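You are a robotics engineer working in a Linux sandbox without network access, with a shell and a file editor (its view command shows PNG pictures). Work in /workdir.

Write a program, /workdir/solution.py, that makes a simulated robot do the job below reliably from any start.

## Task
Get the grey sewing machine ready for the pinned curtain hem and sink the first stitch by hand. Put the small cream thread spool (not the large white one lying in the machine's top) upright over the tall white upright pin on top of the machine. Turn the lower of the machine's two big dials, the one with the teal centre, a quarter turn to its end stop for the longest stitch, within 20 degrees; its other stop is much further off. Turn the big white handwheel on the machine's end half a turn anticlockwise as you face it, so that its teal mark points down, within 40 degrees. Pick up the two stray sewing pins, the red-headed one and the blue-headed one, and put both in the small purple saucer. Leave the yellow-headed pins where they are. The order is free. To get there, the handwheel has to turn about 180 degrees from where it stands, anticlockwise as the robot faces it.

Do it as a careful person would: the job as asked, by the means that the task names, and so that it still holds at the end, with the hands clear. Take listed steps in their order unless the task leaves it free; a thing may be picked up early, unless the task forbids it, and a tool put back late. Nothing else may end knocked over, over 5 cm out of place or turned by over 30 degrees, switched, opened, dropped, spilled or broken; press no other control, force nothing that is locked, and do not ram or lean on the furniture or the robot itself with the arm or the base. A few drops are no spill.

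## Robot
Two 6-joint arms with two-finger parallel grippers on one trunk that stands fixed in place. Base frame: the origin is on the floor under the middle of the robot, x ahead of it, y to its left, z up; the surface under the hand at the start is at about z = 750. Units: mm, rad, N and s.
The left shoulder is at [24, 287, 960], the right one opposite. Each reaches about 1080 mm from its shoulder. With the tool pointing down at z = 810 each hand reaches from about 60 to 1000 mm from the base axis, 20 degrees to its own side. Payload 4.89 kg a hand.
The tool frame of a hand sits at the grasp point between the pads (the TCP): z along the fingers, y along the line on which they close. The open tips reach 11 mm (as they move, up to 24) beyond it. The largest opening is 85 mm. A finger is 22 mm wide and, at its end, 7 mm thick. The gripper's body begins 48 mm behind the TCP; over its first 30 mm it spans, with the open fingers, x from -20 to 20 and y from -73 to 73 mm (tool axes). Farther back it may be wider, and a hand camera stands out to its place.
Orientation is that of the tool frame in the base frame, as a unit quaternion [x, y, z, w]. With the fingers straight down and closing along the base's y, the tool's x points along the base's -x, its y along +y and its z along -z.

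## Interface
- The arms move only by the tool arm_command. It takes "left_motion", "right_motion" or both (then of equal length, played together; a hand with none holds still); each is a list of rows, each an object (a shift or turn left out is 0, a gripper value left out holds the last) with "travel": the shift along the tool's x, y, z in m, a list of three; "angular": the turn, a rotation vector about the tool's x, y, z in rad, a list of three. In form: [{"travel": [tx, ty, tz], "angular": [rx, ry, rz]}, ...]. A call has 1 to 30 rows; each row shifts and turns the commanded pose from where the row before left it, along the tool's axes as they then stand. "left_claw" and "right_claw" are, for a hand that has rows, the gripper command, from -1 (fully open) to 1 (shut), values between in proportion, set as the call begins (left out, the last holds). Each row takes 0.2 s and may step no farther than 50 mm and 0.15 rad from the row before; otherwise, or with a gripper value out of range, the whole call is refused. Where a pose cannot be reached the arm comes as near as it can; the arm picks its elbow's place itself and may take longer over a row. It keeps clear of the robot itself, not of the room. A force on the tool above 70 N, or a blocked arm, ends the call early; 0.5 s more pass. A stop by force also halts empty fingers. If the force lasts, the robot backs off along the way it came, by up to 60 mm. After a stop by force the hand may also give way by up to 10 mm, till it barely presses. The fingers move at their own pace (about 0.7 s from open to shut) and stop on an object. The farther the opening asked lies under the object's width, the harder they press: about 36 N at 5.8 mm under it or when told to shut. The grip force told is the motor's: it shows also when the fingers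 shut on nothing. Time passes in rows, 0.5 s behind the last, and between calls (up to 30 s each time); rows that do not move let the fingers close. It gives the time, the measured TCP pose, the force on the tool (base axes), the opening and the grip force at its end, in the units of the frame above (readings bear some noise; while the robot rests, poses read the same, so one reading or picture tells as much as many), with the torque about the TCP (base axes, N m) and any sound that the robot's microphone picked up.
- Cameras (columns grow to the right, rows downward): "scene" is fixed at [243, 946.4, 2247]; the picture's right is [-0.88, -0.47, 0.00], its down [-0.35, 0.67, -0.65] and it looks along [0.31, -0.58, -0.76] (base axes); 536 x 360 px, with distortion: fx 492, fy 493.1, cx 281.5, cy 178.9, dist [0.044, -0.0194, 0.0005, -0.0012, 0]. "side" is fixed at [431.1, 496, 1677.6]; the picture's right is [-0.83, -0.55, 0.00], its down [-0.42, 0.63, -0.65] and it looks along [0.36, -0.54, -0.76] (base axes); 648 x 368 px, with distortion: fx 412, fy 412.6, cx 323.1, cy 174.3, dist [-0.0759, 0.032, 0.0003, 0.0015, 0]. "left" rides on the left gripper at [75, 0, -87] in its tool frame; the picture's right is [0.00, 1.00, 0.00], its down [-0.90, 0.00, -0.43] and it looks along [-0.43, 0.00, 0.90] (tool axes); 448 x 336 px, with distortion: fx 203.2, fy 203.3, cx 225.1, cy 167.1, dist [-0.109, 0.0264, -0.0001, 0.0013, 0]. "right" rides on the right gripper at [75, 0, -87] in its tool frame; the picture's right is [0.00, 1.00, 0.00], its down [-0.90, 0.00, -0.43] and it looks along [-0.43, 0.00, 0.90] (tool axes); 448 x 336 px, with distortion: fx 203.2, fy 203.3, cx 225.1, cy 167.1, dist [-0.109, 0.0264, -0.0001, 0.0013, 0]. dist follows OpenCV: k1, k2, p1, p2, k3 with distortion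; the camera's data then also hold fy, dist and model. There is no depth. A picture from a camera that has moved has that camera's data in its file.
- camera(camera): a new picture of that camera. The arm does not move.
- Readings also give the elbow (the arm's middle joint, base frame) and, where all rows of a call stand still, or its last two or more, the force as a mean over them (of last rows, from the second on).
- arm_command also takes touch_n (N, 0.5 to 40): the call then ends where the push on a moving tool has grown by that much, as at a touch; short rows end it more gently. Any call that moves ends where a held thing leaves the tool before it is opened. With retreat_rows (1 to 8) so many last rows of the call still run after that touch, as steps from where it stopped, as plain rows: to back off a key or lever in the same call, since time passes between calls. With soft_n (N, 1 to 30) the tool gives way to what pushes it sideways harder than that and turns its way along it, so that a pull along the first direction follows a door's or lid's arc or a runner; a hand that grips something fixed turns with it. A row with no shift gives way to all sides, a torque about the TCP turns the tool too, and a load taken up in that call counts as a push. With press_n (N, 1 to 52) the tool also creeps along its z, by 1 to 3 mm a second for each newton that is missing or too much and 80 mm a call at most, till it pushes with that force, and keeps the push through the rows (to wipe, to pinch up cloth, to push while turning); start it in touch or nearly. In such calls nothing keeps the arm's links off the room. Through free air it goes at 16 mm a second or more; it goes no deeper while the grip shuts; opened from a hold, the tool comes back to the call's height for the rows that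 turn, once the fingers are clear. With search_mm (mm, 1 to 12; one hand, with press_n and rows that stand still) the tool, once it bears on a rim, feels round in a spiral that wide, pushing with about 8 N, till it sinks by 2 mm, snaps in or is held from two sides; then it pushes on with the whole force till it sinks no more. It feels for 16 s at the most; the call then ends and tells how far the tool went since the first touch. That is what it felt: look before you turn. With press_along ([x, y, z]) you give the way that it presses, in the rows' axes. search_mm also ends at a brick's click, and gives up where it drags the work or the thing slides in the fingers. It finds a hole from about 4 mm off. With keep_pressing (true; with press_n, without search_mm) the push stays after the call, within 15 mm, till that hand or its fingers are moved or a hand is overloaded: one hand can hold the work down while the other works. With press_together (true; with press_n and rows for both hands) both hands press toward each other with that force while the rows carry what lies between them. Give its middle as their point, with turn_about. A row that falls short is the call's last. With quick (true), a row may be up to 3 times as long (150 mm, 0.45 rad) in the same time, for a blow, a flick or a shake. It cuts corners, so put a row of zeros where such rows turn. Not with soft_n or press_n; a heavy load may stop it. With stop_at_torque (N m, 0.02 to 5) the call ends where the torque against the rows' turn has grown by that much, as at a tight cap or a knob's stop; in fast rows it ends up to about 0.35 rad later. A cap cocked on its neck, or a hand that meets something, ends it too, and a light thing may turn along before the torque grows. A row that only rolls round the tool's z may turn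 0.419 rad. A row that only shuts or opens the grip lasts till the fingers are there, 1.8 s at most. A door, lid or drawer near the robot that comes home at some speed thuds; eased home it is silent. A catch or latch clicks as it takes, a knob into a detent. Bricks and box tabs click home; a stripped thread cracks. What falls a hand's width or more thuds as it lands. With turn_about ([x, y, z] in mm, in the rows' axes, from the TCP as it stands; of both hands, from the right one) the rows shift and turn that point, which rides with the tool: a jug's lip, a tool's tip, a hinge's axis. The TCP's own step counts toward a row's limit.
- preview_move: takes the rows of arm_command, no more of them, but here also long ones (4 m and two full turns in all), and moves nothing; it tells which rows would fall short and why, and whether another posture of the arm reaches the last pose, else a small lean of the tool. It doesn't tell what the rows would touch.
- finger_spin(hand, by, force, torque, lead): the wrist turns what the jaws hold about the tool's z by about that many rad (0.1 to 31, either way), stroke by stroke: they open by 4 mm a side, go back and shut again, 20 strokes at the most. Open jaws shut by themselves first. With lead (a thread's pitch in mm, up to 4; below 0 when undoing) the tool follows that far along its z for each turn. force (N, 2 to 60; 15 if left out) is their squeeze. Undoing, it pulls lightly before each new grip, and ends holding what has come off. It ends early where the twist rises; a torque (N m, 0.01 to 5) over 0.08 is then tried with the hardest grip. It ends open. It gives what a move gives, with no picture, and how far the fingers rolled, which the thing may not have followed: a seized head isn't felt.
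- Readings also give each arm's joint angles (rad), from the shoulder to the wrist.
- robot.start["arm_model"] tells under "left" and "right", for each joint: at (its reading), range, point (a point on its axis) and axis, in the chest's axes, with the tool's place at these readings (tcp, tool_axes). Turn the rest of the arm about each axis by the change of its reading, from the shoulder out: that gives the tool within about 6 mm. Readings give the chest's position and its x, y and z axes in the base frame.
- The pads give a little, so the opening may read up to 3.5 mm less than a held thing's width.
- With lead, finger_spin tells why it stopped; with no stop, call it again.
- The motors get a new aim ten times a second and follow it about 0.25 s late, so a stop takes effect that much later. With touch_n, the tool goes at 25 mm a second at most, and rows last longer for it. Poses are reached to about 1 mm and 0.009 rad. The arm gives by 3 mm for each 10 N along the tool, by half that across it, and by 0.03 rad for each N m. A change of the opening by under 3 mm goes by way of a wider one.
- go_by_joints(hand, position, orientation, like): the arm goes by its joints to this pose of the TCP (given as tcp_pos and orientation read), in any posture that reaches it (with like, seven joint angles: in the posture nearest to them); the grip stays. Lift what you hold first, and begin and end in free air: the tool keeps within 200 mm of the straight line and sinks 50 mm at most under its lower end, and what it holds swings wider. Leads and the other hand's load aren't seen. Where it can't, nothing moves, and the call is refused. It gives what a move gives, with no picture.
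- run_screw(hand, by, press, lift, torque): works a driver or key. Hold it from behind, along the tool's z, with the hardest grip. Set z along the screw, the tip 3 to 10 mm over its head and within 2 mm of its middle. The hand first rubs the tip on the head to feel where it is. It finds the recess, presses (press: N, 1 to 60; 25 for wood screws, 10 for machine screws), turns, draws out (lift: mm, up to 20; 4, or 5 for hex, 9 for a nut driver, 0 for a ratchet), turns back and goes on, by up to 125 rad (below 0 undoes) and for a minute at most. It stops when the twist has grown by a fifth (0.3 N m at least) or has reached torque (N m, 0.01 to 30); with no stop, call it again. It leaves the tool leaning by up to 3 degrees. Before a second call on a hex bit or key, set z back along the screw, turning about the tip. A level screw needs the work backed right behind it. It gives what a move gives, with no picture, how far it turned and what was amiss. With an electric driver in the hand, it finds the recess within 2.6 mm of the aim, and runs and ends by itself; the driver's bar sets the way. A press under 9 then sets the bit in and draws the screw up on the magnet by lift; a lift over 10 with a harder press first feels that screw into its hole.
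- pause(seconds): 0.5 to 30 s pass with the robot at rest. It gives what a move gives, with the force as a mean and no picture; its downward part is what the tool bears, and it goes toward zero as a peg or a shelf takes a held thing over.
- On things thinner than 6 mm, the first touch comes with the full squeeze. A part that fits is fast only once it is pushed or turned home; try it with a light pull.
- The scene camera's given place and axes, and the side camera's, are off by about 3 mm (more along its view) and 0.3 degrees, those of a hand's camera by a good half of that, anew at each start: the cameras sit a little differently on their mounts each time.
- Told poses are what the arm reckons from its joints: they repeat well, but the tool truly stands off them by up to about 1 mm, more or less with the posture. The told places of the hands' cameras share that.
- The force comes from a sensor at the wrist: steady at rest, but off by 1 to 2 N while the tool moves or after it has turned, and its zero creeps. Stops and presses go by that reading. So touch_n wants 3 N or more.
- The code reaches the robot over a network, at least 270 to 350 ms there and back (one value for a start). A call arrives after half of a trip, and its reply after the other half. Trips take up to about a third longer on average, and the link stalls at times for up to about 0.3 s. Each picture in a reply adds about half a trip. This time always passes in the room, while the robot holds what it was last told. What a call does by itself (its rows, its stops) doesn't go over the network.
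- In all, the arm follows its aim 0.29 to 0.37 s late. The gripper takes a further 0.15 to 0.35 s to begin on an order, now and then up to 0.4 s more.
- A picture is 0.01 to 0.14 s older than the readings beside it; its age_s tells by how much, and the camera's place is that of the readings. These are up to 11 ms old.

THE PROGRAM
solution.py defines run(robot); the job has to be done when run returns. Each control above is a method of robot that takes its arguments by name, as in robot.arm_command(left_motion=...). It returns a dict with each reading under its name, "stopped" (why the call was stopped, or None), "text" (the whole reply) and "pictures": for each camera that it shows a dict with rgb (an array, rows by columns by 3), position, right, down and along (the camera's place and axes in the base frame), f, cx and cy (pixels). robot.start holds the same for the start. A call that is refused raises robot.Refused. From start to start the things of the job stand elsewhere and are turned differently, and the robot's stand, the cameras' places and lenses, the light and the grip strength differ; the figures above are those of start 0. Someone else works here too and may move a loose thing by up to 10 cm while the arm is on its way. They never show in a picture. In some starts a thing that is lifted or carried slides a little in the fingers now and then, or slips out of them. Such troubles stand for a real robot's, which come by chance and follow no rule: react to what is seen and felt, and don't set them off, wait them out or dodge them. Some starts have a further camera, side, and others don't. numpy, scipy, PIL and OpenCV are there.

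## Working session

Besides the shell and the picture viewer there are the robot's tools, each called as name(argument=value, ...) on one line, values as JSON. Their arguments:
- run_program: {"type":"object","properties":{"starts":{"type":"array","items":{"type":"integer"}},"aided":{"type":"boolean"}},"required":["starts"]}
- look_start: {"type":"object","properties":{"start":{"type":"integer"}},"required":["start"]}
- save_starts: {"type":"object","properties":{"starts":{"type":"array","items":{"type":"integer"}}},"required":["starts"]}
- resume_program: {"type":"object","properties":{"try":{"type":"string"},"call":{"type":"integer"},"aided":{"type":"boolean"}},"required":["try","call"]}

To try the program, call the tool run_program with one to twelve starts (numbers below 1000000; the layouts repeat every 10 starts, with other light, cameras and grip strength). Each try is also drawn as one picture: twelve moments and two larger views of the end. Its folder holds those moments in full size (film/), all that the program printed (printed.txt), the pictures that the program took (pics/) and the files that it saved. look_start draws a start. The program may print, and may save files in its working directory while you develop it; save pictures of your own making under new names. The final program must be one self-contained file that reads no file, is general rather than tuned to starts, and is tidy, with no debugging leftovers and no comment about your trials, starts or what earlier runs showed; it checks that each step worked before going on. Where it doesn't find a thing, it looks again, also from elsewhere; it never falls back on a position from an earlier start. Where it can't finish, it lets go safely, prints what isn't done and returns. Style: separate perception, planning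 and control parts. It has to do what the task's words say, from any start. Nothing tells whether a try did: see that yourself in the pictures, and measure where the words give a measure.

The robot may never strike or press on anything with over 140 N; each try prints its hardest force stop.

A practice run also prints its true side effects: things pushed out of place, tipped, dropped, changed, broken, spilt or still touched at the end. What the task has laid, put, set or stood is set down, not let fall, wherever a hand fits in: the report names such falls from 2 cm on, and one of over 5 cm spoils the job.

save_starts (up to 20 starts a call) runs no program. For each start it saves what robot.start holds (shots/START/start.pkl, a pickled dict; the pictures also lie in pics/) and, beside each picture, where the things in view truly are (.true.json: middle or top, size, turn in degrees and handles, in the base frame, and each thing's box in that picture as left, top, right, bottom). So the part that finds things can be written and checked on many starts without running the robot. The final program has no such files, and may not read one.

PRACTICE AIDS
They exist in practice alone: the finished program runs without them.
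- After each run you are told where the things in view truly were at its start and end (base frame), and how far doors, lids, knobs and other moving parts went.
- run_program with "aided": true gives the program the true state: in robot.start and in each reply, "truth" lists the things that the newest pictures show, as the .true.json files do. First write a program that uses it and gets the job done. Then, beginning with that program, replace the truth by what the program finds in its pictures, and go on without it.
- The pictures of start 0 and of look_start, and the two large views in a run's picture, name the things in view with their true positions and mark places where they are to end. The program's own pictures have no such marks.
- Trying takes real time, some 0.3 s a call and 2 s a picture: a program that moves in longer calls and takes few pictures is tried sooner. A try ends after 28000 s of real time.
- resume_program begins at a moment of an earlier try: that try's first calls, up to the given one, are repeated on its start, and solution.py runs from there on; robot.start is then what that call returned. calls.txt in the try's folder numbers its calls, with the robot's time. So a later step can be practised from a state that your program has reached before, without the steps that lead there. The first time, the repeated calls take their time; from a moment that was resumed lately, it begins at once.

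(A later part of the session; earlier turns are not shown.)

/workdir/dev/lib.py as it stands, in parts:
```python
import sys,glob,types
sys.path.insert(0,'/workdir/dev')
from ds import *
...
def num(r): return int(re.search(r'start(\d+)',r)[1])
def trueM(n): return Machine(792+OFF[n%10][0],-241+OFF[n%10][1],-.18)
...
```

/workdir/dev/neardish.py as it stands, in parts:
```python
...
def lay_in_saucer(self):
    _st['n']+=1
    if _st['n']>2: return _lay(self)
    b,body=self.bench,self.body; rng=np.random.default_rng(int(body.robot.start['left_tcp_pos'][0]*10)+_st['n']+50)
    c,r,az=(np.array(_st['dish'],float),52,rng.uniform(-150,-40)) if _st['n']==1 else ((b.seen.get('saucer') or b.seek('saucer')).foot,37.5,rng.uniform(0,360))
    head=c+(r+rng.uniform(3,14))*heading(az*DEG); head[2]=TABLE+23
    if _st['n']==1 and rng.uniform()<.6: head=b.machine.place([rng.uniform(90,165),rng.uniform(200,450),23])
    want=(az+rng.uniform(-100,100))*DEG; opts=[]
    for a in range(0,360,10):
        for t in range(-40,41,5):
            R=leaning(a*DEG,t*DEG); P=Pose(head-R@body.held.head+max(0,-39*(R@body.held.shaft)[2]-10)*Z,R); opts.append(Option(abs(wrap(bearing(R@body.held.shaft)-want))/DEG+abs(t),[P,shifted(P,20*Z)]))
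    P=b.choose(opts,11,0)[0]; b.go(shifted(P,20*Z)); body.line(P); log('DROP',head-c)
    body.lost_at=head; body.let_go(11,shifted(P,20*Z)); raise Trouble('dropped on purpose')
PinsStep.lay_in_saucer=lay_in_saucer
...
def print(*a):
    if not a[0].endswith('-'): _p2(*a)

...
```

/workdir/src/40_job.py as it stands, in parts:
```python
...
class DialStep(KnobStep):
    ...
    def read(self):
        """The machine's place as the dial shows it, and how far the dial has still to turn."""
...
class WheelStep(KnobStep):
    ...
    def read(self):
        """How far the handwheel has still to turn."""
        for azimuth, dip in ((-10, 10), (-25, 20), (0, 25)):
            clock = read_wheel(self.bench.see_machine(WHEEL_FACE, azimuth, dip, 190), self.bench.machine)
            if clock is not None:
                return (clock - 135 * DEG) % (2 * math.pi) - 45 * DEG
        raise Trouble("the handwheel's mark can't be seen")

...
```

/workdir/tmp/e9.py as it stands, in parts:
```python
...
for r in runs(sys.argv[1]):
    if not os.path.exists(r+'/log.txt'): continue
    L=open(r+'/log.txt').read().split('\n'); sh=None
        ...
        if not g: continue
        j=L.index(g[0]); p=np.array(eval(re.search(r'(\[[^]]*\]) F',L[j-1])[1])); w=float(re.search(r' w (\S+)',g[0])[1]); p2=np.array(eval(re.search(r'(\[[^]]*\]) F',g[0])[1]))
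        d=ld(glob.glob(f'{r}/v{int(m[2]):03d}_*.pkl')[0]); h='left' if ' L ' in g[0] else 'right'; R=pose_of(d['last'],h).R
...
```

run_program(starts=[136,137,138,139,140,141,142,143,144,145,146,147])

```text
start 136: the program ran to its end; ended at 235 s after 111 calls; force stops 0; side effects: none; picture: runs/025_start136/film.png
truly, at the start (base frame, mm): thread spool middle [799.0, 120.0, 778.0], turned 153.0 degrees; upright spool pin top [822.0, -282.0, 1038.0], turned 170.0 degrees; stitch length dial middle [873.0, -191.0, 883.0], turned to 150.0 degrees (shut 0.0, open 240.0); handwheel middle [778.0, -239.0, 976.0], turned to 0.0 degrees (shut 0.0, open 360.0); small saucer middle [710.0, -33.0, 757.0], turned 14.0 degrees
truly, at the end (base frame, mm): thread spool middle [821.0, -282.0, 1066.0], turned 43.0 degrees; upright spool pin top [822.0, -282.0, 1038.0], turned 170.0 degrees; stitch length dial middle [873.0, -191.0, 883.0], turned to 240.0 degrees (shut 0.0, open 240.0); handwheel middle [778.0, -239.0, 976.0], turned to 183.2 degrees (shut 0.0, open 360.0); loose pin middle [716.0, -30.0, 755.0], turned 152.0 degrees; small saucer middle [710.0, -33.0, 757.0], turned 14.0 degrees; loose pin middle [711.0, -39.0, 755.0], turned 151.0 degrees; monitor middle [585.0, -430.0, 962.0], turned 90.0 degrees
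truly, parts that move: stitch length dial turns from 0 (shut) to 240 (open) degrees: 150 at the start, 150 to 240 on the way, 240 at the end; handwheel turns from 0 (shut) to 360 (open) degrees: 0 at the start, 0 to 183.2 on the way, 183.2 at the end; monitor power button slides from 0 (shut) to 2 (open) mm: -0 at the start, -0 to -0 on the way, -0 at the end; stitch dial turns from 0 (shut) to 180 (open) degrees: 0 at the start, 0 to 0 on the way, 0 at the end; stitch width wheel turns from 0 (shut) to 100 (open) degrees: 50 at the start, 50 to 50 on the way, 50 at the end; power switch turns from -14 (shut) to 14 (open) degrees: 14 at the start, 14 to 14 on the way, 14 at the end; needle position wheel turns from 0 (shut) to 100 (open) degrees: 50 at the start, 50 to 50 on the way, 50 at the end; speed slider slides from 0 (shut) to 44 (open) mm: 22 at the start, 22 to 22 on the way, 22 at the end
Working on both stray pins in the saucer: it slipped from the fingers
Done: the spool on its pin
Done: the stitch length dial at its stop
Done: the handwheel's mark pointing down
Done: both stray pins in the saucer

start 137: the program ran to its end; ended at 225 s after 101 calls; force stops 0; side effects: none; picture: runs/025_start137/film.png
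truly, at the start (base frame, mm): thread spool middle [859.0, 66.0, 778.0], turned -145.0 degrees; upright spool pin top [872.0, -282.0, 1038.0], turned 170.0 degrees; stitch length dial middle [923.0, -191.0, 883.0], turned to 150.0 degrees (shut 0.0, open 240.0); handwheel middle [828.0, -239.0, 976.0], turned to 0.0 degrees (shut 0.0, open 360.0); small saucer middle [948.0, 118.0, 757.0], turned 62.0 degrees; monitor middle [635.0, -430.0, 962.0], turned 90.0 degrees; monitor power button middle [465.0, -395.0, 888.0], slid to -0.0 (shut 0.0, open 2.0)
truly, at the end (base frame, mm): thread spool middle [872.0, -282.0, 1066.0], turned 125.0 degrees; upright spool pin top [872.0, -282.0, 1038.0], turned 170.0 degrees; stitch length dial middle [923.0, -191.0, 883.0], turned to 240.0 degrees (shut 0.0, open 240.0); handwheel middle [828.0, -239.0, 976.0], turned to 184.4 degrees (shut 0.0, open 360.0); loose pin middle [953.0, 112.0, 755.0], turned 165.0 degrees; small saucer middle [948.0, 118.0, 757.0], turned 62.0 degrees; loose pin middle [954.0, 122.0, 755.0], turned 166.0 degrees
truly, parts that move: stitch length dial turns from 0 (shut) to 240 (open) degrees: 150 at the start, 150 to 240 on the way, 240 at the end; handwheel turns from 0 (shut) to 360 (open) degrees: 0 at the start, 0 to 184.4 on the way, 184.4 at the end; monitor power button slides from 0 (shut) to 2 (open) mm: -0 at the start, -0 to -0 on the way, -0 at the end; winder spindle turns from 0 (shut) to 360 (open) degrees: -0 at the start, -0 to -0 on the way, 0 at the end; stitch dial turns from 0 (shut) to 180 (open) degrees: 0 at the start, 0 to 0 on the way, 0 at the end; stitch width wheel turns from 0 (shut) to 100 (open) degrees: 50 at the start, 50 to 50 on the way, 50 at the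 end; needle position wheel turns from 0 (shut) to 100 (open) degrees: 50 at the start, 50 to 50 on the way, 50 at the end; power switch turns from -14 (shut) to 14 (open) degrees: 14 at the start, 14 to 14 on the way, 14 at the end
Done: the spool on its pin
Done: the stitch length dial at its stop
Done: the handwheel's mark pointing down
Done: both stray pins in the saucer

start 138: the program ran to its end; ended at 210 s after 96 calls; force stops 0; side effects: none; picture: runs/025_start138/film.png
truly, at the start (base frame, mm): thread spool middle [831.0, -44.0, 778.0], turned -77.0 degrees; upright spool pin top [772.0, -332.0, 1038.0], turned 170.0 degrees; stitch length dial middle [823.0, -241.0, 883.0], turned to 150.0 degrees (shut 0.0, open 240.0); handwheel middle [728.0, -289.0, 976.0], turned to 0.0 degrees (shut 0.0, open 360.0); small saucer middle [745.0, 46.0, 757.0], turned -84.0 degrees; monitor middle [535.0, -480.0, 962.0], turned 90.0 degrees; winder spindle middle [779.0, -283.0, 1043.0], turned to -0.0 degrees (shut 0.0, open 360.0)
truly, at the end (base frame, mm): thread spool middle [772.0, -332.0, 1066.0], turned -128.0 degrees; upright spool pin top [772.0, -332.0, 1038.0], turned 170.0 degrees; stitch length dial middle [823.0, -241.0, 883.0], turned to 239.9 degrees (shut 0.0, open 240.0); handwheel middle [728.0, -289.0, 976.0], turned to 186.4 degrees (shut 0.0, open 360.0); loose pin middle [750.0, 49.0, 755.0], turned 164.0 degrees; small saucer middle [745.0, 46.0, 757.0], turned -84.0 degrees; loose pin middle [748.0, 42.0, 755.0], turned 165.0 degrees; monitor middle [535.0, -480.0, 962.0], turned 90.0 degrees
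truly, parts that move: stitch length dial turns from 0 (shut) to 240 (open) degrees: 150 at the start, 149.7 to 239.9 on the way, 239.9 at the end; handwheel turns from 0 (shut) to 360 (open) degrees: 0 at the start, 0 to 186.4 on the way, 186.4 at the end; winder spindle turns from 0 (shut) to 360 (open) degrees: -0 at the start, -0 to -0 on the way, -0 at the end; stitch dial turns from 0 (shut) to 180 (open) degrees: 0 at the start, 0 to 0 on the way, 0 at the end; stitch width wheel turns from 0 (shut) to 100 (open) degrees: 50 at the start, 50 to 50 on the way, 50 at the end; needle position wheel turns from 0 (shut) to 100 (open) degrees: 50 at the start, 50 to 50 on the way, 50 at the end; thread tension wheel turns from 0 (shut) to 100 (open) degrees: 50 at the start, 50 to 50 on the way, 50 at the end; remote button one slides from 0 (shut) to 2 (open) mm: -0 at the start, -0 to -0 on the way, -0 at the end
Done: the spool on its pin
Done: the stitch length dial at its stop
Done: the handwheel's mark pointing down
Done: both stray pins in the saucer

start 139: the program ran to its end; ended at 219 s after 99 calls; force stops 0; side effects: none; picture: runs/025_start139/film.png
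truly, at the start (base frame, mm): thread spool middle [716.0, 179.0, 778.0], turned 138.0 degrees; upright spool pin top [822.0, -332.0, 1038.0], turned 170.0 degrees; stitch length dial middle [873.0, -241.0, 883.0], turned to 150.0 degrees (shut 0.0, open 240.0); handwheel middle [778.0, -289.0, 976.0], turned to 0.0 degrees (shut 0.0, open 360.0); small saucer middle [921.0, 132.0, 757.0], turned -158.0 degrees
truly, at the end (base frame, mm): thread spool middle [822.0, -332.0, 1066.0], turned 26.0 degrees; upright spool pin top [822.0, -332.0, 1038.0], turned 170.0 degrees; stitch length dial middle [873.0, -241.0, 883.0], turned to 239.4 degrees (shut 0.0, open 240.0); handwheel middle [778.0, -289.0, 976.0], turned to 181.7 degrees (shut 0.0, open 360.0); loose pin middle [925.0, 126.0, 755.0], turned 164.0 degrees; small saucer middle [921.0, 132.0, 757.0], turned -158.0 degrees; loose pin middle [928.0, 135.0, 755.0], turned 165.0 degrees
truly, parts that move: stitch length dial turns from 0 (shut) to 240 (open) degrees: 150 at the start, 150 to 239.6 on the way, 239.4 at the end; handwheel turns from 0 (shut) to 360 (open) degrees: 0 at the start, 0 to 181.7 on the way, 181.7 at the end; winder spindle turns from 0 (shut) to 360 (open) degrees: -0 at the start, -0 to -0 on the way, 0 at the end; stitch dial turns from 0 (shut) to 180 (open) degrees: 0 at the start, 0 to 0 on the way, 0 at the end; stitch width wheel turns from 0 (shut) to 100 (open) degrees: 50 at the start, 50 to 50 on the way, 50 at the end; power switch turns from -14 (shut) to 14 (open) degrees: 14 at the start, 14 to 14 on the way, 14 at the end; needle position wheel turns from 0 (shut) to 100 (open) degrees: 50 at the start, 50 to 50 on the way, 50 at the end; thread tension wheel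 turns from 0 (shut) to 100 (open) degrees: 50 at the start, 50 to 50 on the way, 50 at the end
Done: the spool on its pin
Done: the stitch length dial at its stop
Done: the handwheel's mark pointing down
Done: both stray pins in the saucer

start 140: the program ran to its end; ended at 233 s after 111 calls; force stops 0; side effects: none; picture: runs/025_start140/film.png
truly, at the start (base frame, mm): thread spool middle [826.0, 1.0, 778.0], turned 138.0 degrees; upright spool pin top [822.0, -282.0, 1038.0], turned 170.0 degrees; stitch length dial middle [873.0, -191.0, 883.0], turned to 150.0 degrees (shut 0.0, open 240.0); handwheel middle [778.0, -239.0, 976.0], turned to 0.0 degrees (shut 0.0, open 360.0); small saucer middle [727.0, 45.0, 757.0], turned 98.0 degrees; monitor middle [585.0, -430.0, 962.0], turned 90.0 degrees; monitor power button middle [415.0, -395.0, 888.0], slid to -0.0 (shut 0.0, open 2.0); winder spindle middle [828.0, -234.0, 1043.0], turned to -0.0 degrees (shut 0.0, open 360.0)
truly, at the end (base frame, mm): thread spool middle [821.0, -282.0, 1066.0], turned 48.0 degrees; upright spool pin top [822.0, -282.0, 1038.0], turned 170.0 degrees; stitch length dial middle [873.0, -191.0, 883.0], turned to 239.5 degrees (shut 0.0, open 240.0); handwheel middle [778.0, -239.0, 976.0], turned to 183.6 degrees (shut 0.0, open 360.0); loose pin middle [732.0, 47.0, 755.0], turned 164.0 degrees; small saucer middle [727.0, 45.0, 757.0], turned 98.0 degrees; loose pin middle [731.0, 40.0, 755.0], turned 166.0 degrees; monitor middle [585.0, -430.0, 962.0], turned 90.0 degrees
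truly, parts that move: stitch length dial turns from 0 (shut) to 240 (open) degrees: 150 at the start, 150 to 239.6 on the way, 239.5 at the end; handwheel turns from 0 (shut) to 360 (open) degrees: 0 at the start, 0 to 183.6 on the way, 183.6 at the end; monitor power button slides from 0 (shut) to 2 (open) mm: -0 at the start, -0 to -0 on the way, -0 at the end; winder spindle turns from 0 (shut) to 360 (open) degrees: -0 at the start, -0 to -0 on the way, 0 at the end; stitch dial turns from 0 (shut) to 180 (open) degrees: 0 at the start, 0 to 0 on the way, 0 at the end; stitch width wheel turns from 0 (shut) to 100 (open) degrees: 50 at the start, 50 to 50 on the way, 50 at the end; power switch turns from -14 (shut) to 14 (open) degrees: 14 at the start, 14 to 14 on the way, 14 at the end; needle position wheel turns from 0 (shut) to 100 (open) degrees: 50 at the start, 50 to 50 on the way, 50 at the end
Working on both stray pins in the saucer: it slipped from the fingers
Done: the spool on its pin
Done: the stitch length dial at its stop
Done: the handwheel's mark pointing down
Done: both stray pins in the saucer

start 141: the program ran to its end; ended at 213 s after 99 calls; force stops 0; side effects: none; picture: runs/025_start141/film.png
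truly, at the start (base frame, mm): thread spool middle [681.0, 14.0, 778.0], turned 91.0 degrees; upright spool pin top [722.0, -382.0, 1038.0], turned 170.0 degrees; stitch length dial middle [773.0, -291.0, 883.0], turned to 150.0 degrees (shut 0.0, open 240.0); handwheel middle [678.0, -339.0, 976.0], turned to 0.0 degrees (shut 0.0, open 360.0); small saucer middle [598.0, 104.0, 757.0], turned 163.0 degrees; winder spindle middle [728.0, -334.0, 1043.0], turned to -0.0 degrees (shut 0.0, open 360.0); monitor middle [485.0, -530.0, 962.0], turned 90.0 degrees; stitch width wheel middle [771.0, -336.0, 1022.0], turned to 50.0 degrees (shut 0.0, open 100.0); stitch dial middle [765.0, -290.0, 978.0], turned to 0.0 degrees (shut 0.0, open 180.0); large thread spool middle [812.0, -402.0, 1037.0], turned -100.0 degrees; monitor power button middle [315.0, -495.0, 888.0], slid to -0.0 (shut 0.0, open 2.0)
truly, at the end (base frame, mm): thread spool middle [722.0, -382.0, 1066.0], turned -14.0 degrees; upright spool pin top [722.0, -382.0, 1038.0], turned 170.0 degrees; stitch length dial middle [773.0, -291.0, 883.0], turned to 238.3 degrees (shut 0.0, open 240.0); handwheel middle [678.0, -339.0, 976.0], turned to 184.1 degrees (shut 0.0, open 360.0); loose pin middle [603.0, 108.0, 755.0], turned 167.0 degrees; small saucer middle [598.0, 104.0, 757.0], turned 163.0 degrees; loose pin middle [601.0, 99.0, 755.0], turned 165.0 degrees; monitor middle [485.0, -530.0, 962.0], turned 90.0 degrees
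truly, parts that move: stitch length dial turns from 0 (shut) to 240 (open) degrees: 150 at the start, 150 to 239.1 on the way, 238.3 at the end; handwheel turns from 0 (shut) to 360 (open) degrees: 0 at the start, -0.1 to 184.1 on the way, 184.1 at the end; winder spindle turns from 0 (shut) to 360 (open) degrees: -0 at the start, -0 to -0 on the way, 0 at the end; stitch width wheel turns from 0 (shut) to 100 (open) degrees: 50 at the start, 50 to 50 on the way, 50 at the end; stitch dial turns from 0 (shut) to 180 (open) degrees: 0 at the start, 0 to 0 on the way, 0 at the end; monitor power button slides from 0 (shut) to 2 (open) mm: -0 at the start, -0 to -0 on the way, -0 at the end; power switch turns from -14 (shut) to 14 (open) degrees: 14 at the start, 14 to 14 on the way, 14 at the end; needle position wheel turns from 0 (shut) to 100 (open) degrees: 50 at the start, 50 to 50 on the way, 50 at the end
Working on the spool on its pin: the spool is not seen where it was
Done: the spool on its pin
Done: the stitch length dial at its stop
Done: the handwheel's mark pointing down
Done: both stray pins in the saucer

start 142: the program ran to its end; ended at 245 s after 116 calls; force stops 0; side effects: none; picture: runs/025_start142/film.png
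truly, at the start (base frame, mm): thread spool middle [851.0, 134.0, 778.0], turned -130.0 degrees; upright spool pin top [772.0, -332.0, 1038.0], turned 170.0 degrees; stitch length dial middle [823.0, -241.0, 883.0], turned to 150.0 degrees (shut 0.0, open 240.0); handwheel middle [728.0, -289.0, 976.0], turned to 0.0 degrees (shut 0.0, open 360.0); small saucer middle [942.0, 225.0, 757.0], turned 69.0 degrees
truly, at the end (base frame, mm): thread spool middle [772.0, -333.0, 1066.0], turned 137.0 degrees; upright spool pin top [772.0, -332.0, 1038.0], turned 170.0 degrees; stitch length dial middle [823.0, -241.0, 883.0], turned to 239.4 degrees (shut 0.0, open 240.0); handwheel middle [728.0, -289.0, 976.0], turned to 184.5 degrees (shut 0.0, open 360.0); loose pin middle [947.0, 231.0, 755.0], turned -180.0 degrees; small saucer middle [942.0, 225.0, 757.0], turned 69.0 degrees; loose pin middle [947.0, 220.0, 755.0], turned 180.0 degrees; monitor middle [535.0, -480.0, 962.0], turned 90.0 degrees
truly, parts that move: stitch length dial turns from 0 (shut) to 240 (open) degrees: 150 at the start, 149.7 to 239.4 on the way, 239.4 at the end; handwheel turns from 0 (shut) to 360 (open) degrees: 0 at the start, 0 to 184.5 on the way, 184.5 at the end; stitch dial turns from 0 (shut) to 180 (open) degrees: 0 at the start, 0 to 0 on the way, 0 at the end; stitch width wheel turns from 0 (shut) to 100 (open) degrees: 50 at the start, 50 to 50 on the way, 50 at the end; power switch turns from -14 (shut) to 14 (open) degrees: 14 at the start, 14 to 14 on the way, 14 at the end; needle position wheel turns from 0 (shut) to 100 (open) degrees: 50 at the start, 50 to 50 on the way, 50 at the end; thread tension wheel turns from 0 (shut) to 100 (open) degrees: 50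 at the start, 50 to 50 on the way, 50 at the end; winder spindle turns from 0 (shut) to 360 (open) degrees: -0 at the start, -0 to -0 on the way, -0 at the end
Working on both stray pins in the saucer: it slipped from the fingers
Done: the spool on its pin
Done: the stitch length dial at its stop
Done: the handwheel's mark pointing down
Done: both stray pins in the saucer

start 143: the program ran to its end; ended at 213 s after 96 calls; force stops 0; side effects: none; picture: runs/025_start143/film.png
truly, at the start (base frame, mm): thread spool middle [850.0, -10.0, 778.0], turned -89.0 degrees; upright spool pin top [822.0, -282.0, 1038.0], turned 170.0 degrees; stitch length dial middle [873.0, -191.0, 883.0], turned to 150.0 degrees (shut 0.0, open 240.0); handwheel middle [778.0, -239.0, 976.0], turned to 0.0 degrees (shut 0.0, open 360.0); small saucer middle [771.0, 67.0, 757.0], turned -150.0 degrees; monitor middle [585.0, -430.0, 962.0], turned 90.0 degrees; monitor power button middle [415.0, -395.0, 888.0], slid to -0.0 (shut 0.0, open 2.0)
truly, at the end (base frame, mm): thread spool middle [821.0, -282.0, 1066.0], turned -127.0 degrees; upright spool pin top [822.0, -282.0, 1038.0], turned 170.0 degrees; stitch length dial middle [873.0, -191.0, 883.0], turned to 239.6 degrees (shut 0.0, open 240.0); handwheel middle [778.0, -239.0, 976.0], turned to 186.1 degrees (shut 0.0, open 360.0); loose pin middle [777.0, 70.0, 755.0], turned 166.0 degrees; small saucer middle [771.0, 67.0, 757.0], turned -150.0 degrees; loose pin middle [774.0, 62.0, 755.0], turned 167.0 degrees; monitor middle [585.0, -430.0, 962.0], turned 90.0 degrees; monitor power button middle [415.0, -395.0, 888.0], slid to -0.0 (shut 0.0, open 2.0)
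truly, parts that move: stitch length dial turns from 0 (shut) to 240 (open) degrees: 150 at the start, 150 to 239.6 on the way, 239.6 at the end; handwheel turns from 0 (shut) to 360 (open) degrees: 0 at the start, 0 to 186.1 on the way, 186.1 at the end; monitor power button slides from 0 (shut) to 2 (open) mm: -0 at the start, -0 to -0 on the way, -0 at the end; stitch dial turns from 0 (shut) to 180 (open) degrees: 0 at the start, 0 to 0 on the way, 0 at the end; stitch width wheel turns from 0 (shut) to 100 (open) degrees: 50 at the start, 50 to 50 on the way, 50 at the end; needle position wheel turns from 0 (shut) to 100 (open) degrees: 50 at the start, 50 to 50 on the way, 50 at the end; thread tension wheel turns from 0 (shut) to 100 (open) degrees: 50 at the start, 50 to 50 on the way, 50 at the end; reverse lever slides from 0 (shut) to 13 (open) mm: -0 at the start, -0 to -0 on the way, -0 at the end
Done: the spool on its pin
Done: the stitch length dial at its stop
Done: the handwheel's mark pointing down
Done: both stray pins in the saucer

start 144: the program ran to its end; ended at 210 s after 92 calls; force stops 0; side effects: none; picture: runs/025_start144/film.png
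truly, at the start (base frame, mm): thread spool middle [900.0, 200.0, 778.0], turned 48.0 degrees; upright spool pin top [822.0, -282.0, 1038.0], turned 170.0 degrees; stitch length dial middle [873.0, -191.0, 883.0], turned to 150.0 degrees (shut 0.0, open 240.0); handwheel middle [778.0, -239.0, 976.0], turned to 0.0 degrees (shut 0.0, open 360.0); small saucer middle [742.0, 144.0, 757.0], turned -125.0 degrees
truly, at the end (base frame, mm): thread spool middle [822.0, -283.0, 1066.0], turned -56.0 degrees; upright spool pin top [822.0, -282.0, 1038.0], turned 170.0 degrees; stitch length dial middle [873.0, -191.0, 883.0], turned to 239.8 degrees (shut 0.0, open 240.0); handwheel middle [778.0, -239.0, 976.0], turned to 186.6 degrees (shut 0.0, open 360.0); loose pin middle [746.0, 139.0, 755.0], turned 164.0 degrees; small saucer middle [742.0, 144.0, 757.0], turned -125.0 degrees; loose pin middle [748.0, 148.0, 755.0], turned 164.0 degrees; monitor middle [585.0, -430.0, 962.0], turned 90.0 degrees; monitor power button middle [415.0, -395.0, 888.0], slid to -0.0 (shut 0.0, open 2.0)
truly, parts that move: stitch length dial turns from 0 (shut) to 240 (open) degrees: 150 at the start, 150 to 240 on the way, 239.8 at the end; handwheel turns from 0 (shut) to 360 (open) degrees: 0 at the start, 0 to 186.6 on the way, 186.6 at the end; winder spindle turns from 0 (shut) to 360 (open) degrees: -0 at the start, -0 to -0 on the way, -0 at the end; stitch dial turns from 0 (shut) to 180 (open) degrees: 0 at the start, 0 to 0 on the way, 0 at the end; stitch width wheel turns from 0 (shut) to 100 (open) degrees: 50 at the start, 50 to 50 on the way, 50 at the end; power switch turns from -14 (shut) to 14 (open) degrees: 14 at the start, 14 to 14 on the way, 14 at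 the end; needle position wheel turns from 0 (shut) to 100 (open) degrees: 50 at the start, 50 to 50 on the way, 50 at the end; speed slider slides from 0 (shut) to 44 (open) mm: 22 at the start, 22 to 22 on the way, 22 at the end
Done: the spool on its pin
Done: the stitch length dial at its stop
Done: the handwheel's mark pointing down
Done: both stray pins in the saucer

start 145: the program ran to its end; ended at 412 s after 163 calls; force stops 0; side effects: spool cream tipped; picture: runs/025_start145/film.png
truly, at the start (base frame, mm): thread spool middle [876.0, 120.0, 778.0], turned 111.0 degrees; upright spool pin top [822.0, -282.0, 1038.0], turned 170.0 degrees; stitch length dial middle [873.0, -191.0, 883.0], turned to 150.0 degrees (shut 0.0, open 240.0); handwheel middle [778.0, -239.0, 976.0], turned to 0.0 degrees (shut 0.0, open 360.0); small saucer middle [704.0, -24.0, 757.0], turned 172.0 degrees; monitor middle [585.0, -430.0, 962.0], turned 90.0 degrees; winder spindle middle [828.0, -234.0, 1043.0], turned to -0.0 degrees (shut 0.0, open 360.0); monitor power button middle [415.0, -395.0, 888.0], slid to -0.0 (shut 0.0, open 2.0); stitch width wheel middle [871.0, -236.0, 1022.0], turned to 50.0 degrees (shut 0.0, open 100.0); stitch dial middle [865.0, -190.0, 978.0], turned to 0.0 degrees (shut 0.0, open 180.0); large thread spool middle [912.0, -302.0, 1037.0], turned -100.0 degrees
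truly, at the end (base frame, mm): thread spool middle [1103.0, -98.0, 765.0], turned -92.0 degrees; upright spool pin top [822.0, -282.0, 1038.0], turned 170.0 degrees; stitch length dial middle [873.0, -191.0, 883.0], turned to 239.1 degrees (shut 0.0, open 240.0); handwheel middle [778.0, -239.0, 976.0], turned to 183.6 degrees (shut 0.0, open 360.0); loose pin middle [696.0, -25.0, 755.0], turned -30.0 degrees; small saucer middle [704.0, -24.0, 757.0], turned 172.0 degrees; loose pin middle [709.0, -23.0, 755.0], turned 150.0 degrees; monitor middle [585.0, -430.0, 962.0], turned 90.0 degrees; monitor power button middle [415.0, -395.0, 888.0], slid to -0.0 (shut 0.0, open 2.0)
truly, parts that move: stitch length dial turns from 0 (shut) to 240 (open) degrees: 150 at the start, 150 to 239.2 on the way, 239.1 at the end; handwheel turns from 0 (shut) to 360 (open) degrees: 0 at the start, 0 to 183.6 on the way, 183.6 at the end; winder spindle turns from 0 (shut) to 360 (open) degrees: -0 at the start, -0 to -0 on the way, 0 at the end; monitor power button slides from 0 (shut) to 2 (open) mm: -0 at the start, -0 to -0 on the way, -0 at the end; stitch width wheel turns from 0 (shut) to 100 (open) degrees: 50 at the start, 50 to 50 on the way, 50 at the end; stitch dial turns from 0 (shut) to 180 (open) degrees: 0 at the start, 0 to 0 on the way, 0 at the end; needle position wheel turns from 0 (shut) to 100 (open) degrees: 50 at the start, 50 to 50 on the way, 50 at the end; thread tension wheel turns from 0 (shut) to 100 (open) degrees: 50 at the start, 50 to 50 on the way, 50 at the end
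Working on the spool on its pin: it slipped from the fingers
Working on the spool on its pin: the spool is out of reach
Working on the spool on its pin: the spool is out of reach
Working on the spool on its pin: the spool is out of reach
Working on the spool on its pin: the spool is out of reach
Working on the spool on its pin: the spool is out of reach
Working on the spool on its pin: the spool is out of reach
Working on the spool on its pin: the spool is out of reach
Working on both stray pins in the saucer: it slipped from the fingers
Not done: the spool on its pin, since the spool is out of reach
Done: the stitch length dial at its stop
Done: the handwheel's mark pointing down
Done: both stray pins in the saucer

start 146: the program ran to its end; ended at 218 s after 100 calls; force stops 0; side effects: none; picture: runs/025_start146/film.png
truly, at the start (base frame, mm): thread spool middle [799.0, 120.0, 778.0], turned 153.0 degrees; upright spool pin top [822.0, -282.0, 1038.0], turned 170.0 degrees; stitch length dial middle [873.0, -191.0, 883.0], turned to 150.0 degrees (shut 0.0, open 240.0); handwheel middle [778.0, -239.0, 976.0], turned to 0.0 degrees (shut 0.0, open 360.0); small saucer middle [710.0, -33.0, 757.0], turned 14.0 degrees; monitor middle [585.0, -430.0, 962.0], turned 90.0 degrees; monitor power button middle [415.0, -395.0, 888.0], slid to -0.0 (shut 0.0, open 2.0); winder spindle middle [829.0, -233.0, 1043.0], turned to -0.0 degrees (shut 0.0, open 360.0)
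truly, at the end (base frame, mm): thread spool middle [822.0, -282.0, 1066.0], turned 52.0 degrees; upright spool pin top [822.0, -282.0, 1038.0], turned 170.0 degrees; stitch length dial middle [873.0, -191.0, 883.0], turned to 240.0 degrees (shut 0.0, open 240.0); handwheel middle [778.0, -239.0, 976.0], turned to 184.0 degrees (shut 0.0, open 360.0); loose pin middle [712.0, -39.0, 755.0], turned 151.0 degrees; small saucer middle [710.0, -33.0, 757.0], turned 14.0 degrees; loose pin middle [716.0, -31.0, 755.0], turned 150.0 degrees; monitor middle [585.0, -430.0, 962.0], turned 90.0 degrees; monitor power button middle [415.0, -395.0, 888.0], slid to -0.0 (shut 0.0, open 2.0)
truly, parts that move: stitch length dial turns from 0 (shut) to 240 (open) degrees: 150 at the start, 150 to 240 on the way, 240 at the end; handwheel turns from 0 (shut) to 360 (open) degrees: 0 at the start, 0 to 184 on the way, 184 at the end; monitor power button slides from 0 (shut) to 2 (open) mm: -0 at the start, -0 to -0 on the way, -0 at the end; winder spindle turns from 0 (shut) to 360 (open) degrees: -0 at the start, -0 to -0 on the way, 0 at the end; stitch dial turns from 0 (shut) to 180 (open) degrees: 0 at the start, 0 to 0 on the way, 0 at the end; stitch width wheel turns from 0 (shut) to 100 (open) degrees: 50 at the start, 50 to 50 on the way, 50 at the end; needle position wheel turns from 0 (shut) to 100 (open) degrees: 50 at the start, 50 to 50 on the way, 50 at the end; thread tension wheel turns from 0 (shut) to 100 (open) degrees: 50 at the start, 50 to 50 on the way, 50 at the end
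Done: the spool on its pin
Done: the stitch length dial at its stop
Done: the handwheel's mark pointing down
Done: both stray pins in the saucer

start 147: the program ran to its end; ended at 234 s after 101 calls; force stops 0; side effects: none; picture: runs/025_start147/film.png
truly, at the start (base frame, mm): thread spool middle [859.0, 66.0, 778.0], turned -145.0 degrees; upright spool pin top [872.0, -282.0, 1038.0], turned 170.0 degrees; stitch length dial middle [923.0, -191.0, 883.0], turned to 150.0 degrees (shut 0.0, open 240.0); handwheel middle [828.0, -239.0, 976.0], turned to 0.0 degrees (shut 0.0, open 360.0); small saucer middle [948.0, 118.0, 757.0], turned 62.0 degrees
truly, at the end (base frame, mm): thread spool middle [872.0, -283.0, 1066.0], turned 125.0 degrees; upright spool pin top [872.0, -282.0, 1038.0], turned 170.0 degrees; stitch length dial middle [923.0, -191.0, 883.0], turned to 240.0 degrees (shut 0.0, open 240.0); handwheel middle [828.0, -239.0, 976.0], turned to 184.8 degrees (shut 0.0, open 360.0); loose pin middle [951.0, 113.0, 755.0], turned 165.0 degrees; small saucer middle [948.0, 118.0, 757.0], turned 62.0 degrees; loose pin middle [953.0, 123.0, 755.0], turned 166.0 degrees
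truly, parts that move: stitch length dial turns from 0 (shut) to 240 (open) degrees: 150 at the start, 150 to 240 on the way, 240 at the end; handwheel turns from 0 (shut) to 360 (open) degrees: 0 at the start, 0 to 184.8 on the way, 184.8 at the end; stitch dial turns from 0 (shut) to 180 (open) degrees: 0 at the start, 0 to 0 on the way, 0 at the end; stitch width wheel turns from 0 (shut) to 100 (open) degrees: 50 at the start, 50 to 50 on the way, 50 at the end; needle position wheel turns from 0 (shut) to 100 (open) degrees: 50 at the start, 50 to 50 on the way, 50 at the end; thread tension wheel turns from 0 (shut) to 100 (open) degrees: 50 at the start, 50 to 50 on the way, 50 at the end; reverse lever slides from 0 (shut) to 13 (open) mm: -0 at the start, -0 to -0 on the way, -0 at the end; winder spindle turns from 0 (shut) to 360 (open) degrees: -0 at the start, -0 to -0 on the way, 0 at the end
Done: the spool on its pin
Done: the stitch length dial at its stop
Done: the handwheel's mark pointing down
Done: both stray pins in the saucer
```

```bash
cd /workdir; ls runs/025_start145 runs/025_start145/pics | head -40; sed -n 1,30p runs/025_start145/calls.txt | cut -c1-220
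```

```text
runs/025_start145:
calls.txt
film
film.png
pics
printed.txt
solution.py

runs/025_start145/pics:
000_left.json
000_left.png
000_right.json
000_right.png
000_scene.json
000_scene.png
000_side.json
000_side.png
004_left.json
004_left.png
006_left.json
006_left.png
009_left.json
009_left.png
015_right.json
015_right.png
017_right.json
017_right.png
025_right.json
025_right.png
028_right.json
028_right.png
031_right.json
031_right.png
033_right.json
033_right.png
037_right.json
037_right.png
039_right.json
039_right.png
042_right.json
1 3.2 s arm_command
2 7.6 s arm_command
3 7.9 s camera
4 11.4 s arm_command
5 11.8 s camera
6 14.5 s arm_command
7 14.8 s camera
8 21.8 s arm_command
9 28.9 s arm_command
10 30.4 s arm_command
11 30.7 s camera
12 33.2 s arm_command
13 33.5 s camera
14 37.5 s arm_command
15 39.6 s arm_command
16 41.5 s arm_command
17 46.5 s arm_command
18 48.5 s arm_command
19 48.9 s camera
20 52.4 s arm_command
21 52.7 s camera
22 57.5 s arm_command
23 57.9 s camera
24 62.4 s arm_command
25 62.7 s camera
26 68.0 s arm_command
27 68.4 s camera
28 71.5 s arm_command
29 71.9 s camera
30 75.2 s arm_command
```

View /workdir/runs/025_start145/film.png

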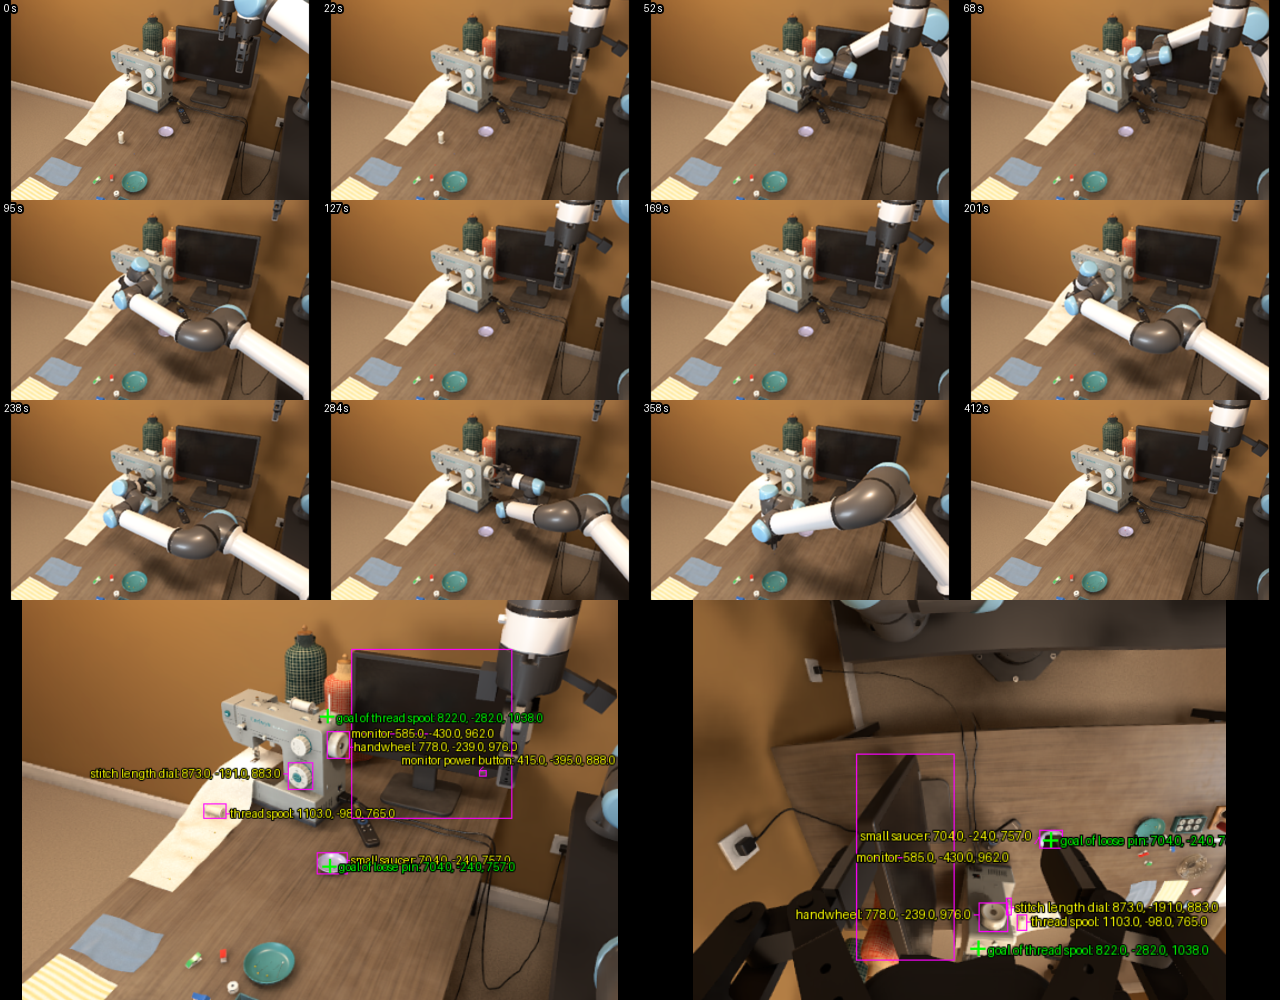

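```bash
cd /workdir/tmp; cat > g2.py <<'P'
import sys; sys.path.insert(0,'/workdir/dev')
from lib import *
seen=set()
for r in sorted(glob.glob('/workdir/runs/*_start*')):
    if not os.path.exists(r+'/log.txt'): continue
    L=open(r+'/log.txt').read().split('\n'); M=trueM(num(r))
    for i,l in enumerate(L):
        if l.startswith('PRINT') and 'spool' in l and ('slipped' in l or 'on purpose' in l):
            if 'purpose' in l:
                d=[x for x in L[i-3:i] if x.startswith('DROP')]
                if not d: continue
                p=np.array(d[0][6:-1].split(),float)
            else: p=np.array(eval(re.search(r'(\[[^]]*\]) F',L[i-1])[1]))
            q=None
            for x in L[i+1:]:
                m=re.match(r'\s+spool\s+(\[\[.*)',x)
                if m: q=np.array(eval(m[1])[0]); break
            key=(num(r),tuple((p/10).round()))
            if key in seen: continue
            seen.add(key)
            o=M.origin-[792,-241,750]
            print(r[14:].replace('start',''),'drop' if 'purpose' in l else 'SLIP',(p-o-[0,0,778]).round().astype(int),'->',None if q is None else ((q-o)[:2].round().astype(int),(q-p)[:2].round().astype(int)))
P
OMP_NUM_THREADS=1 python3 g2.py | sed 's/array//g'
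```

```text
009_10 drop [829 -21 110] -> (([798, -36]), ([-31, -16]))
009_11 drop [780  96  80] -> None
009_12 drop [912  26 172] -> (([860,  13]), ([-51, -13]))
009_13 drop [853 -70 266] -> None
009_15 drop [855 -30 349] -> (([915, -56]), ([ 60, -25]))
009_16 drop [841   0 262] -> None
009_17 drop [840 -20 238] -> (([687, 290]), ([-153,  310]))
009_18 drop [878 -75 292] -> None
010_109 SLIP [ 841 -126  288] -> (([644,  53]), ([-197,  179]))
010_109 SLIP [781   0 320] -> None
010_111 SLIP [ 821 -244  394] -> (([793,  65]), ([-28, 310]))
010_111 SLIP [835  13 104] -> (([910,  49]), ([75, 36]))
010_111 SLIP [ 848 -143  403] -> (([973, -96]), ([125,  47]))
013_20 drop [858 -20 239] -> (([865,  22]), ([ 7, 42]))
013_21 drop [808  72 125] -> (([645,  14]), ([-163,  -58]))
013_22 drop [905 -52 230] -> (([736, -47]), ([-169,    5]))
013_23 drop [854 -70 266] -> (([1000,  -72]), ([146,  -2]))
013_24 drop [876 -24 358] -> (([602,  21]), ([-273,   46]))
013_25 drop [877  11 248] -> (([861, 283]), ([-16, 272]))
013_26 drop [834  30 211] -> (([837,  65]), ([ 2, 35]))
013_27 drop [836   5 186] -> (([821, 176]), ([-14, 172]))
013_28 drop [877 -76 294] -> (([1124,  -65]), ([247,  10]))
013_29 drop [820  29 184] -> (([788,   3]), ([-32, -27]))
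013_29 SLIP [807 -43 262] -> (([735,  49]), ([-72,  92]))
013_29 SLIP [ 813 -118  408] -> (([562,  24]), ([-251,  142]))
013_30 drop [850 -58 220] -> (([806, 173]), ([-43, 231]))
013_31 drop [849 -38 300] -> (([942, 103]), ([ 92, 140]))
014_118 SLIP [ 859 -110  368] -> (([1066,  -47]), ([207,  64]))
024_40 drop [ 843 -102  335] -> (([829, -17]), ([-14,  85]))
024_41 drop [839   9 223] -> (([938, 263]), ([ 99, 254]))
024_41 SLIP [821 -72 298] -> (([632, 116]), ([-190,  188]))
024_42 drop [905 104 114] -> (([815,  71]), ([-90, -34]))
024_43 drop [846 -15 118] -> (([989,  58]), ([143,  73]))
024_44 drop [884 -49 335] -> (([953, 163]), ([ 69, 212]))
024_45 drop [876  73 139] -> (([852,  76]), ([-24,   3]))
024_46 drop [844 -16 289] -> (([808, 190]), ([-37, 207]))
024_47 drop [834   6 186] -> (([837,  40]), ([ 3, 34]))
024_48 drop [882 -51 235] -> (([1029,  -40]), ([146,  11]))
024_48 SLIP [ 805 -115  368] -> (([764, -83]), ([-41,  32]))
024_49 drop [835 -52 239] -> (([707,  37]), ([-128,   89]))
```

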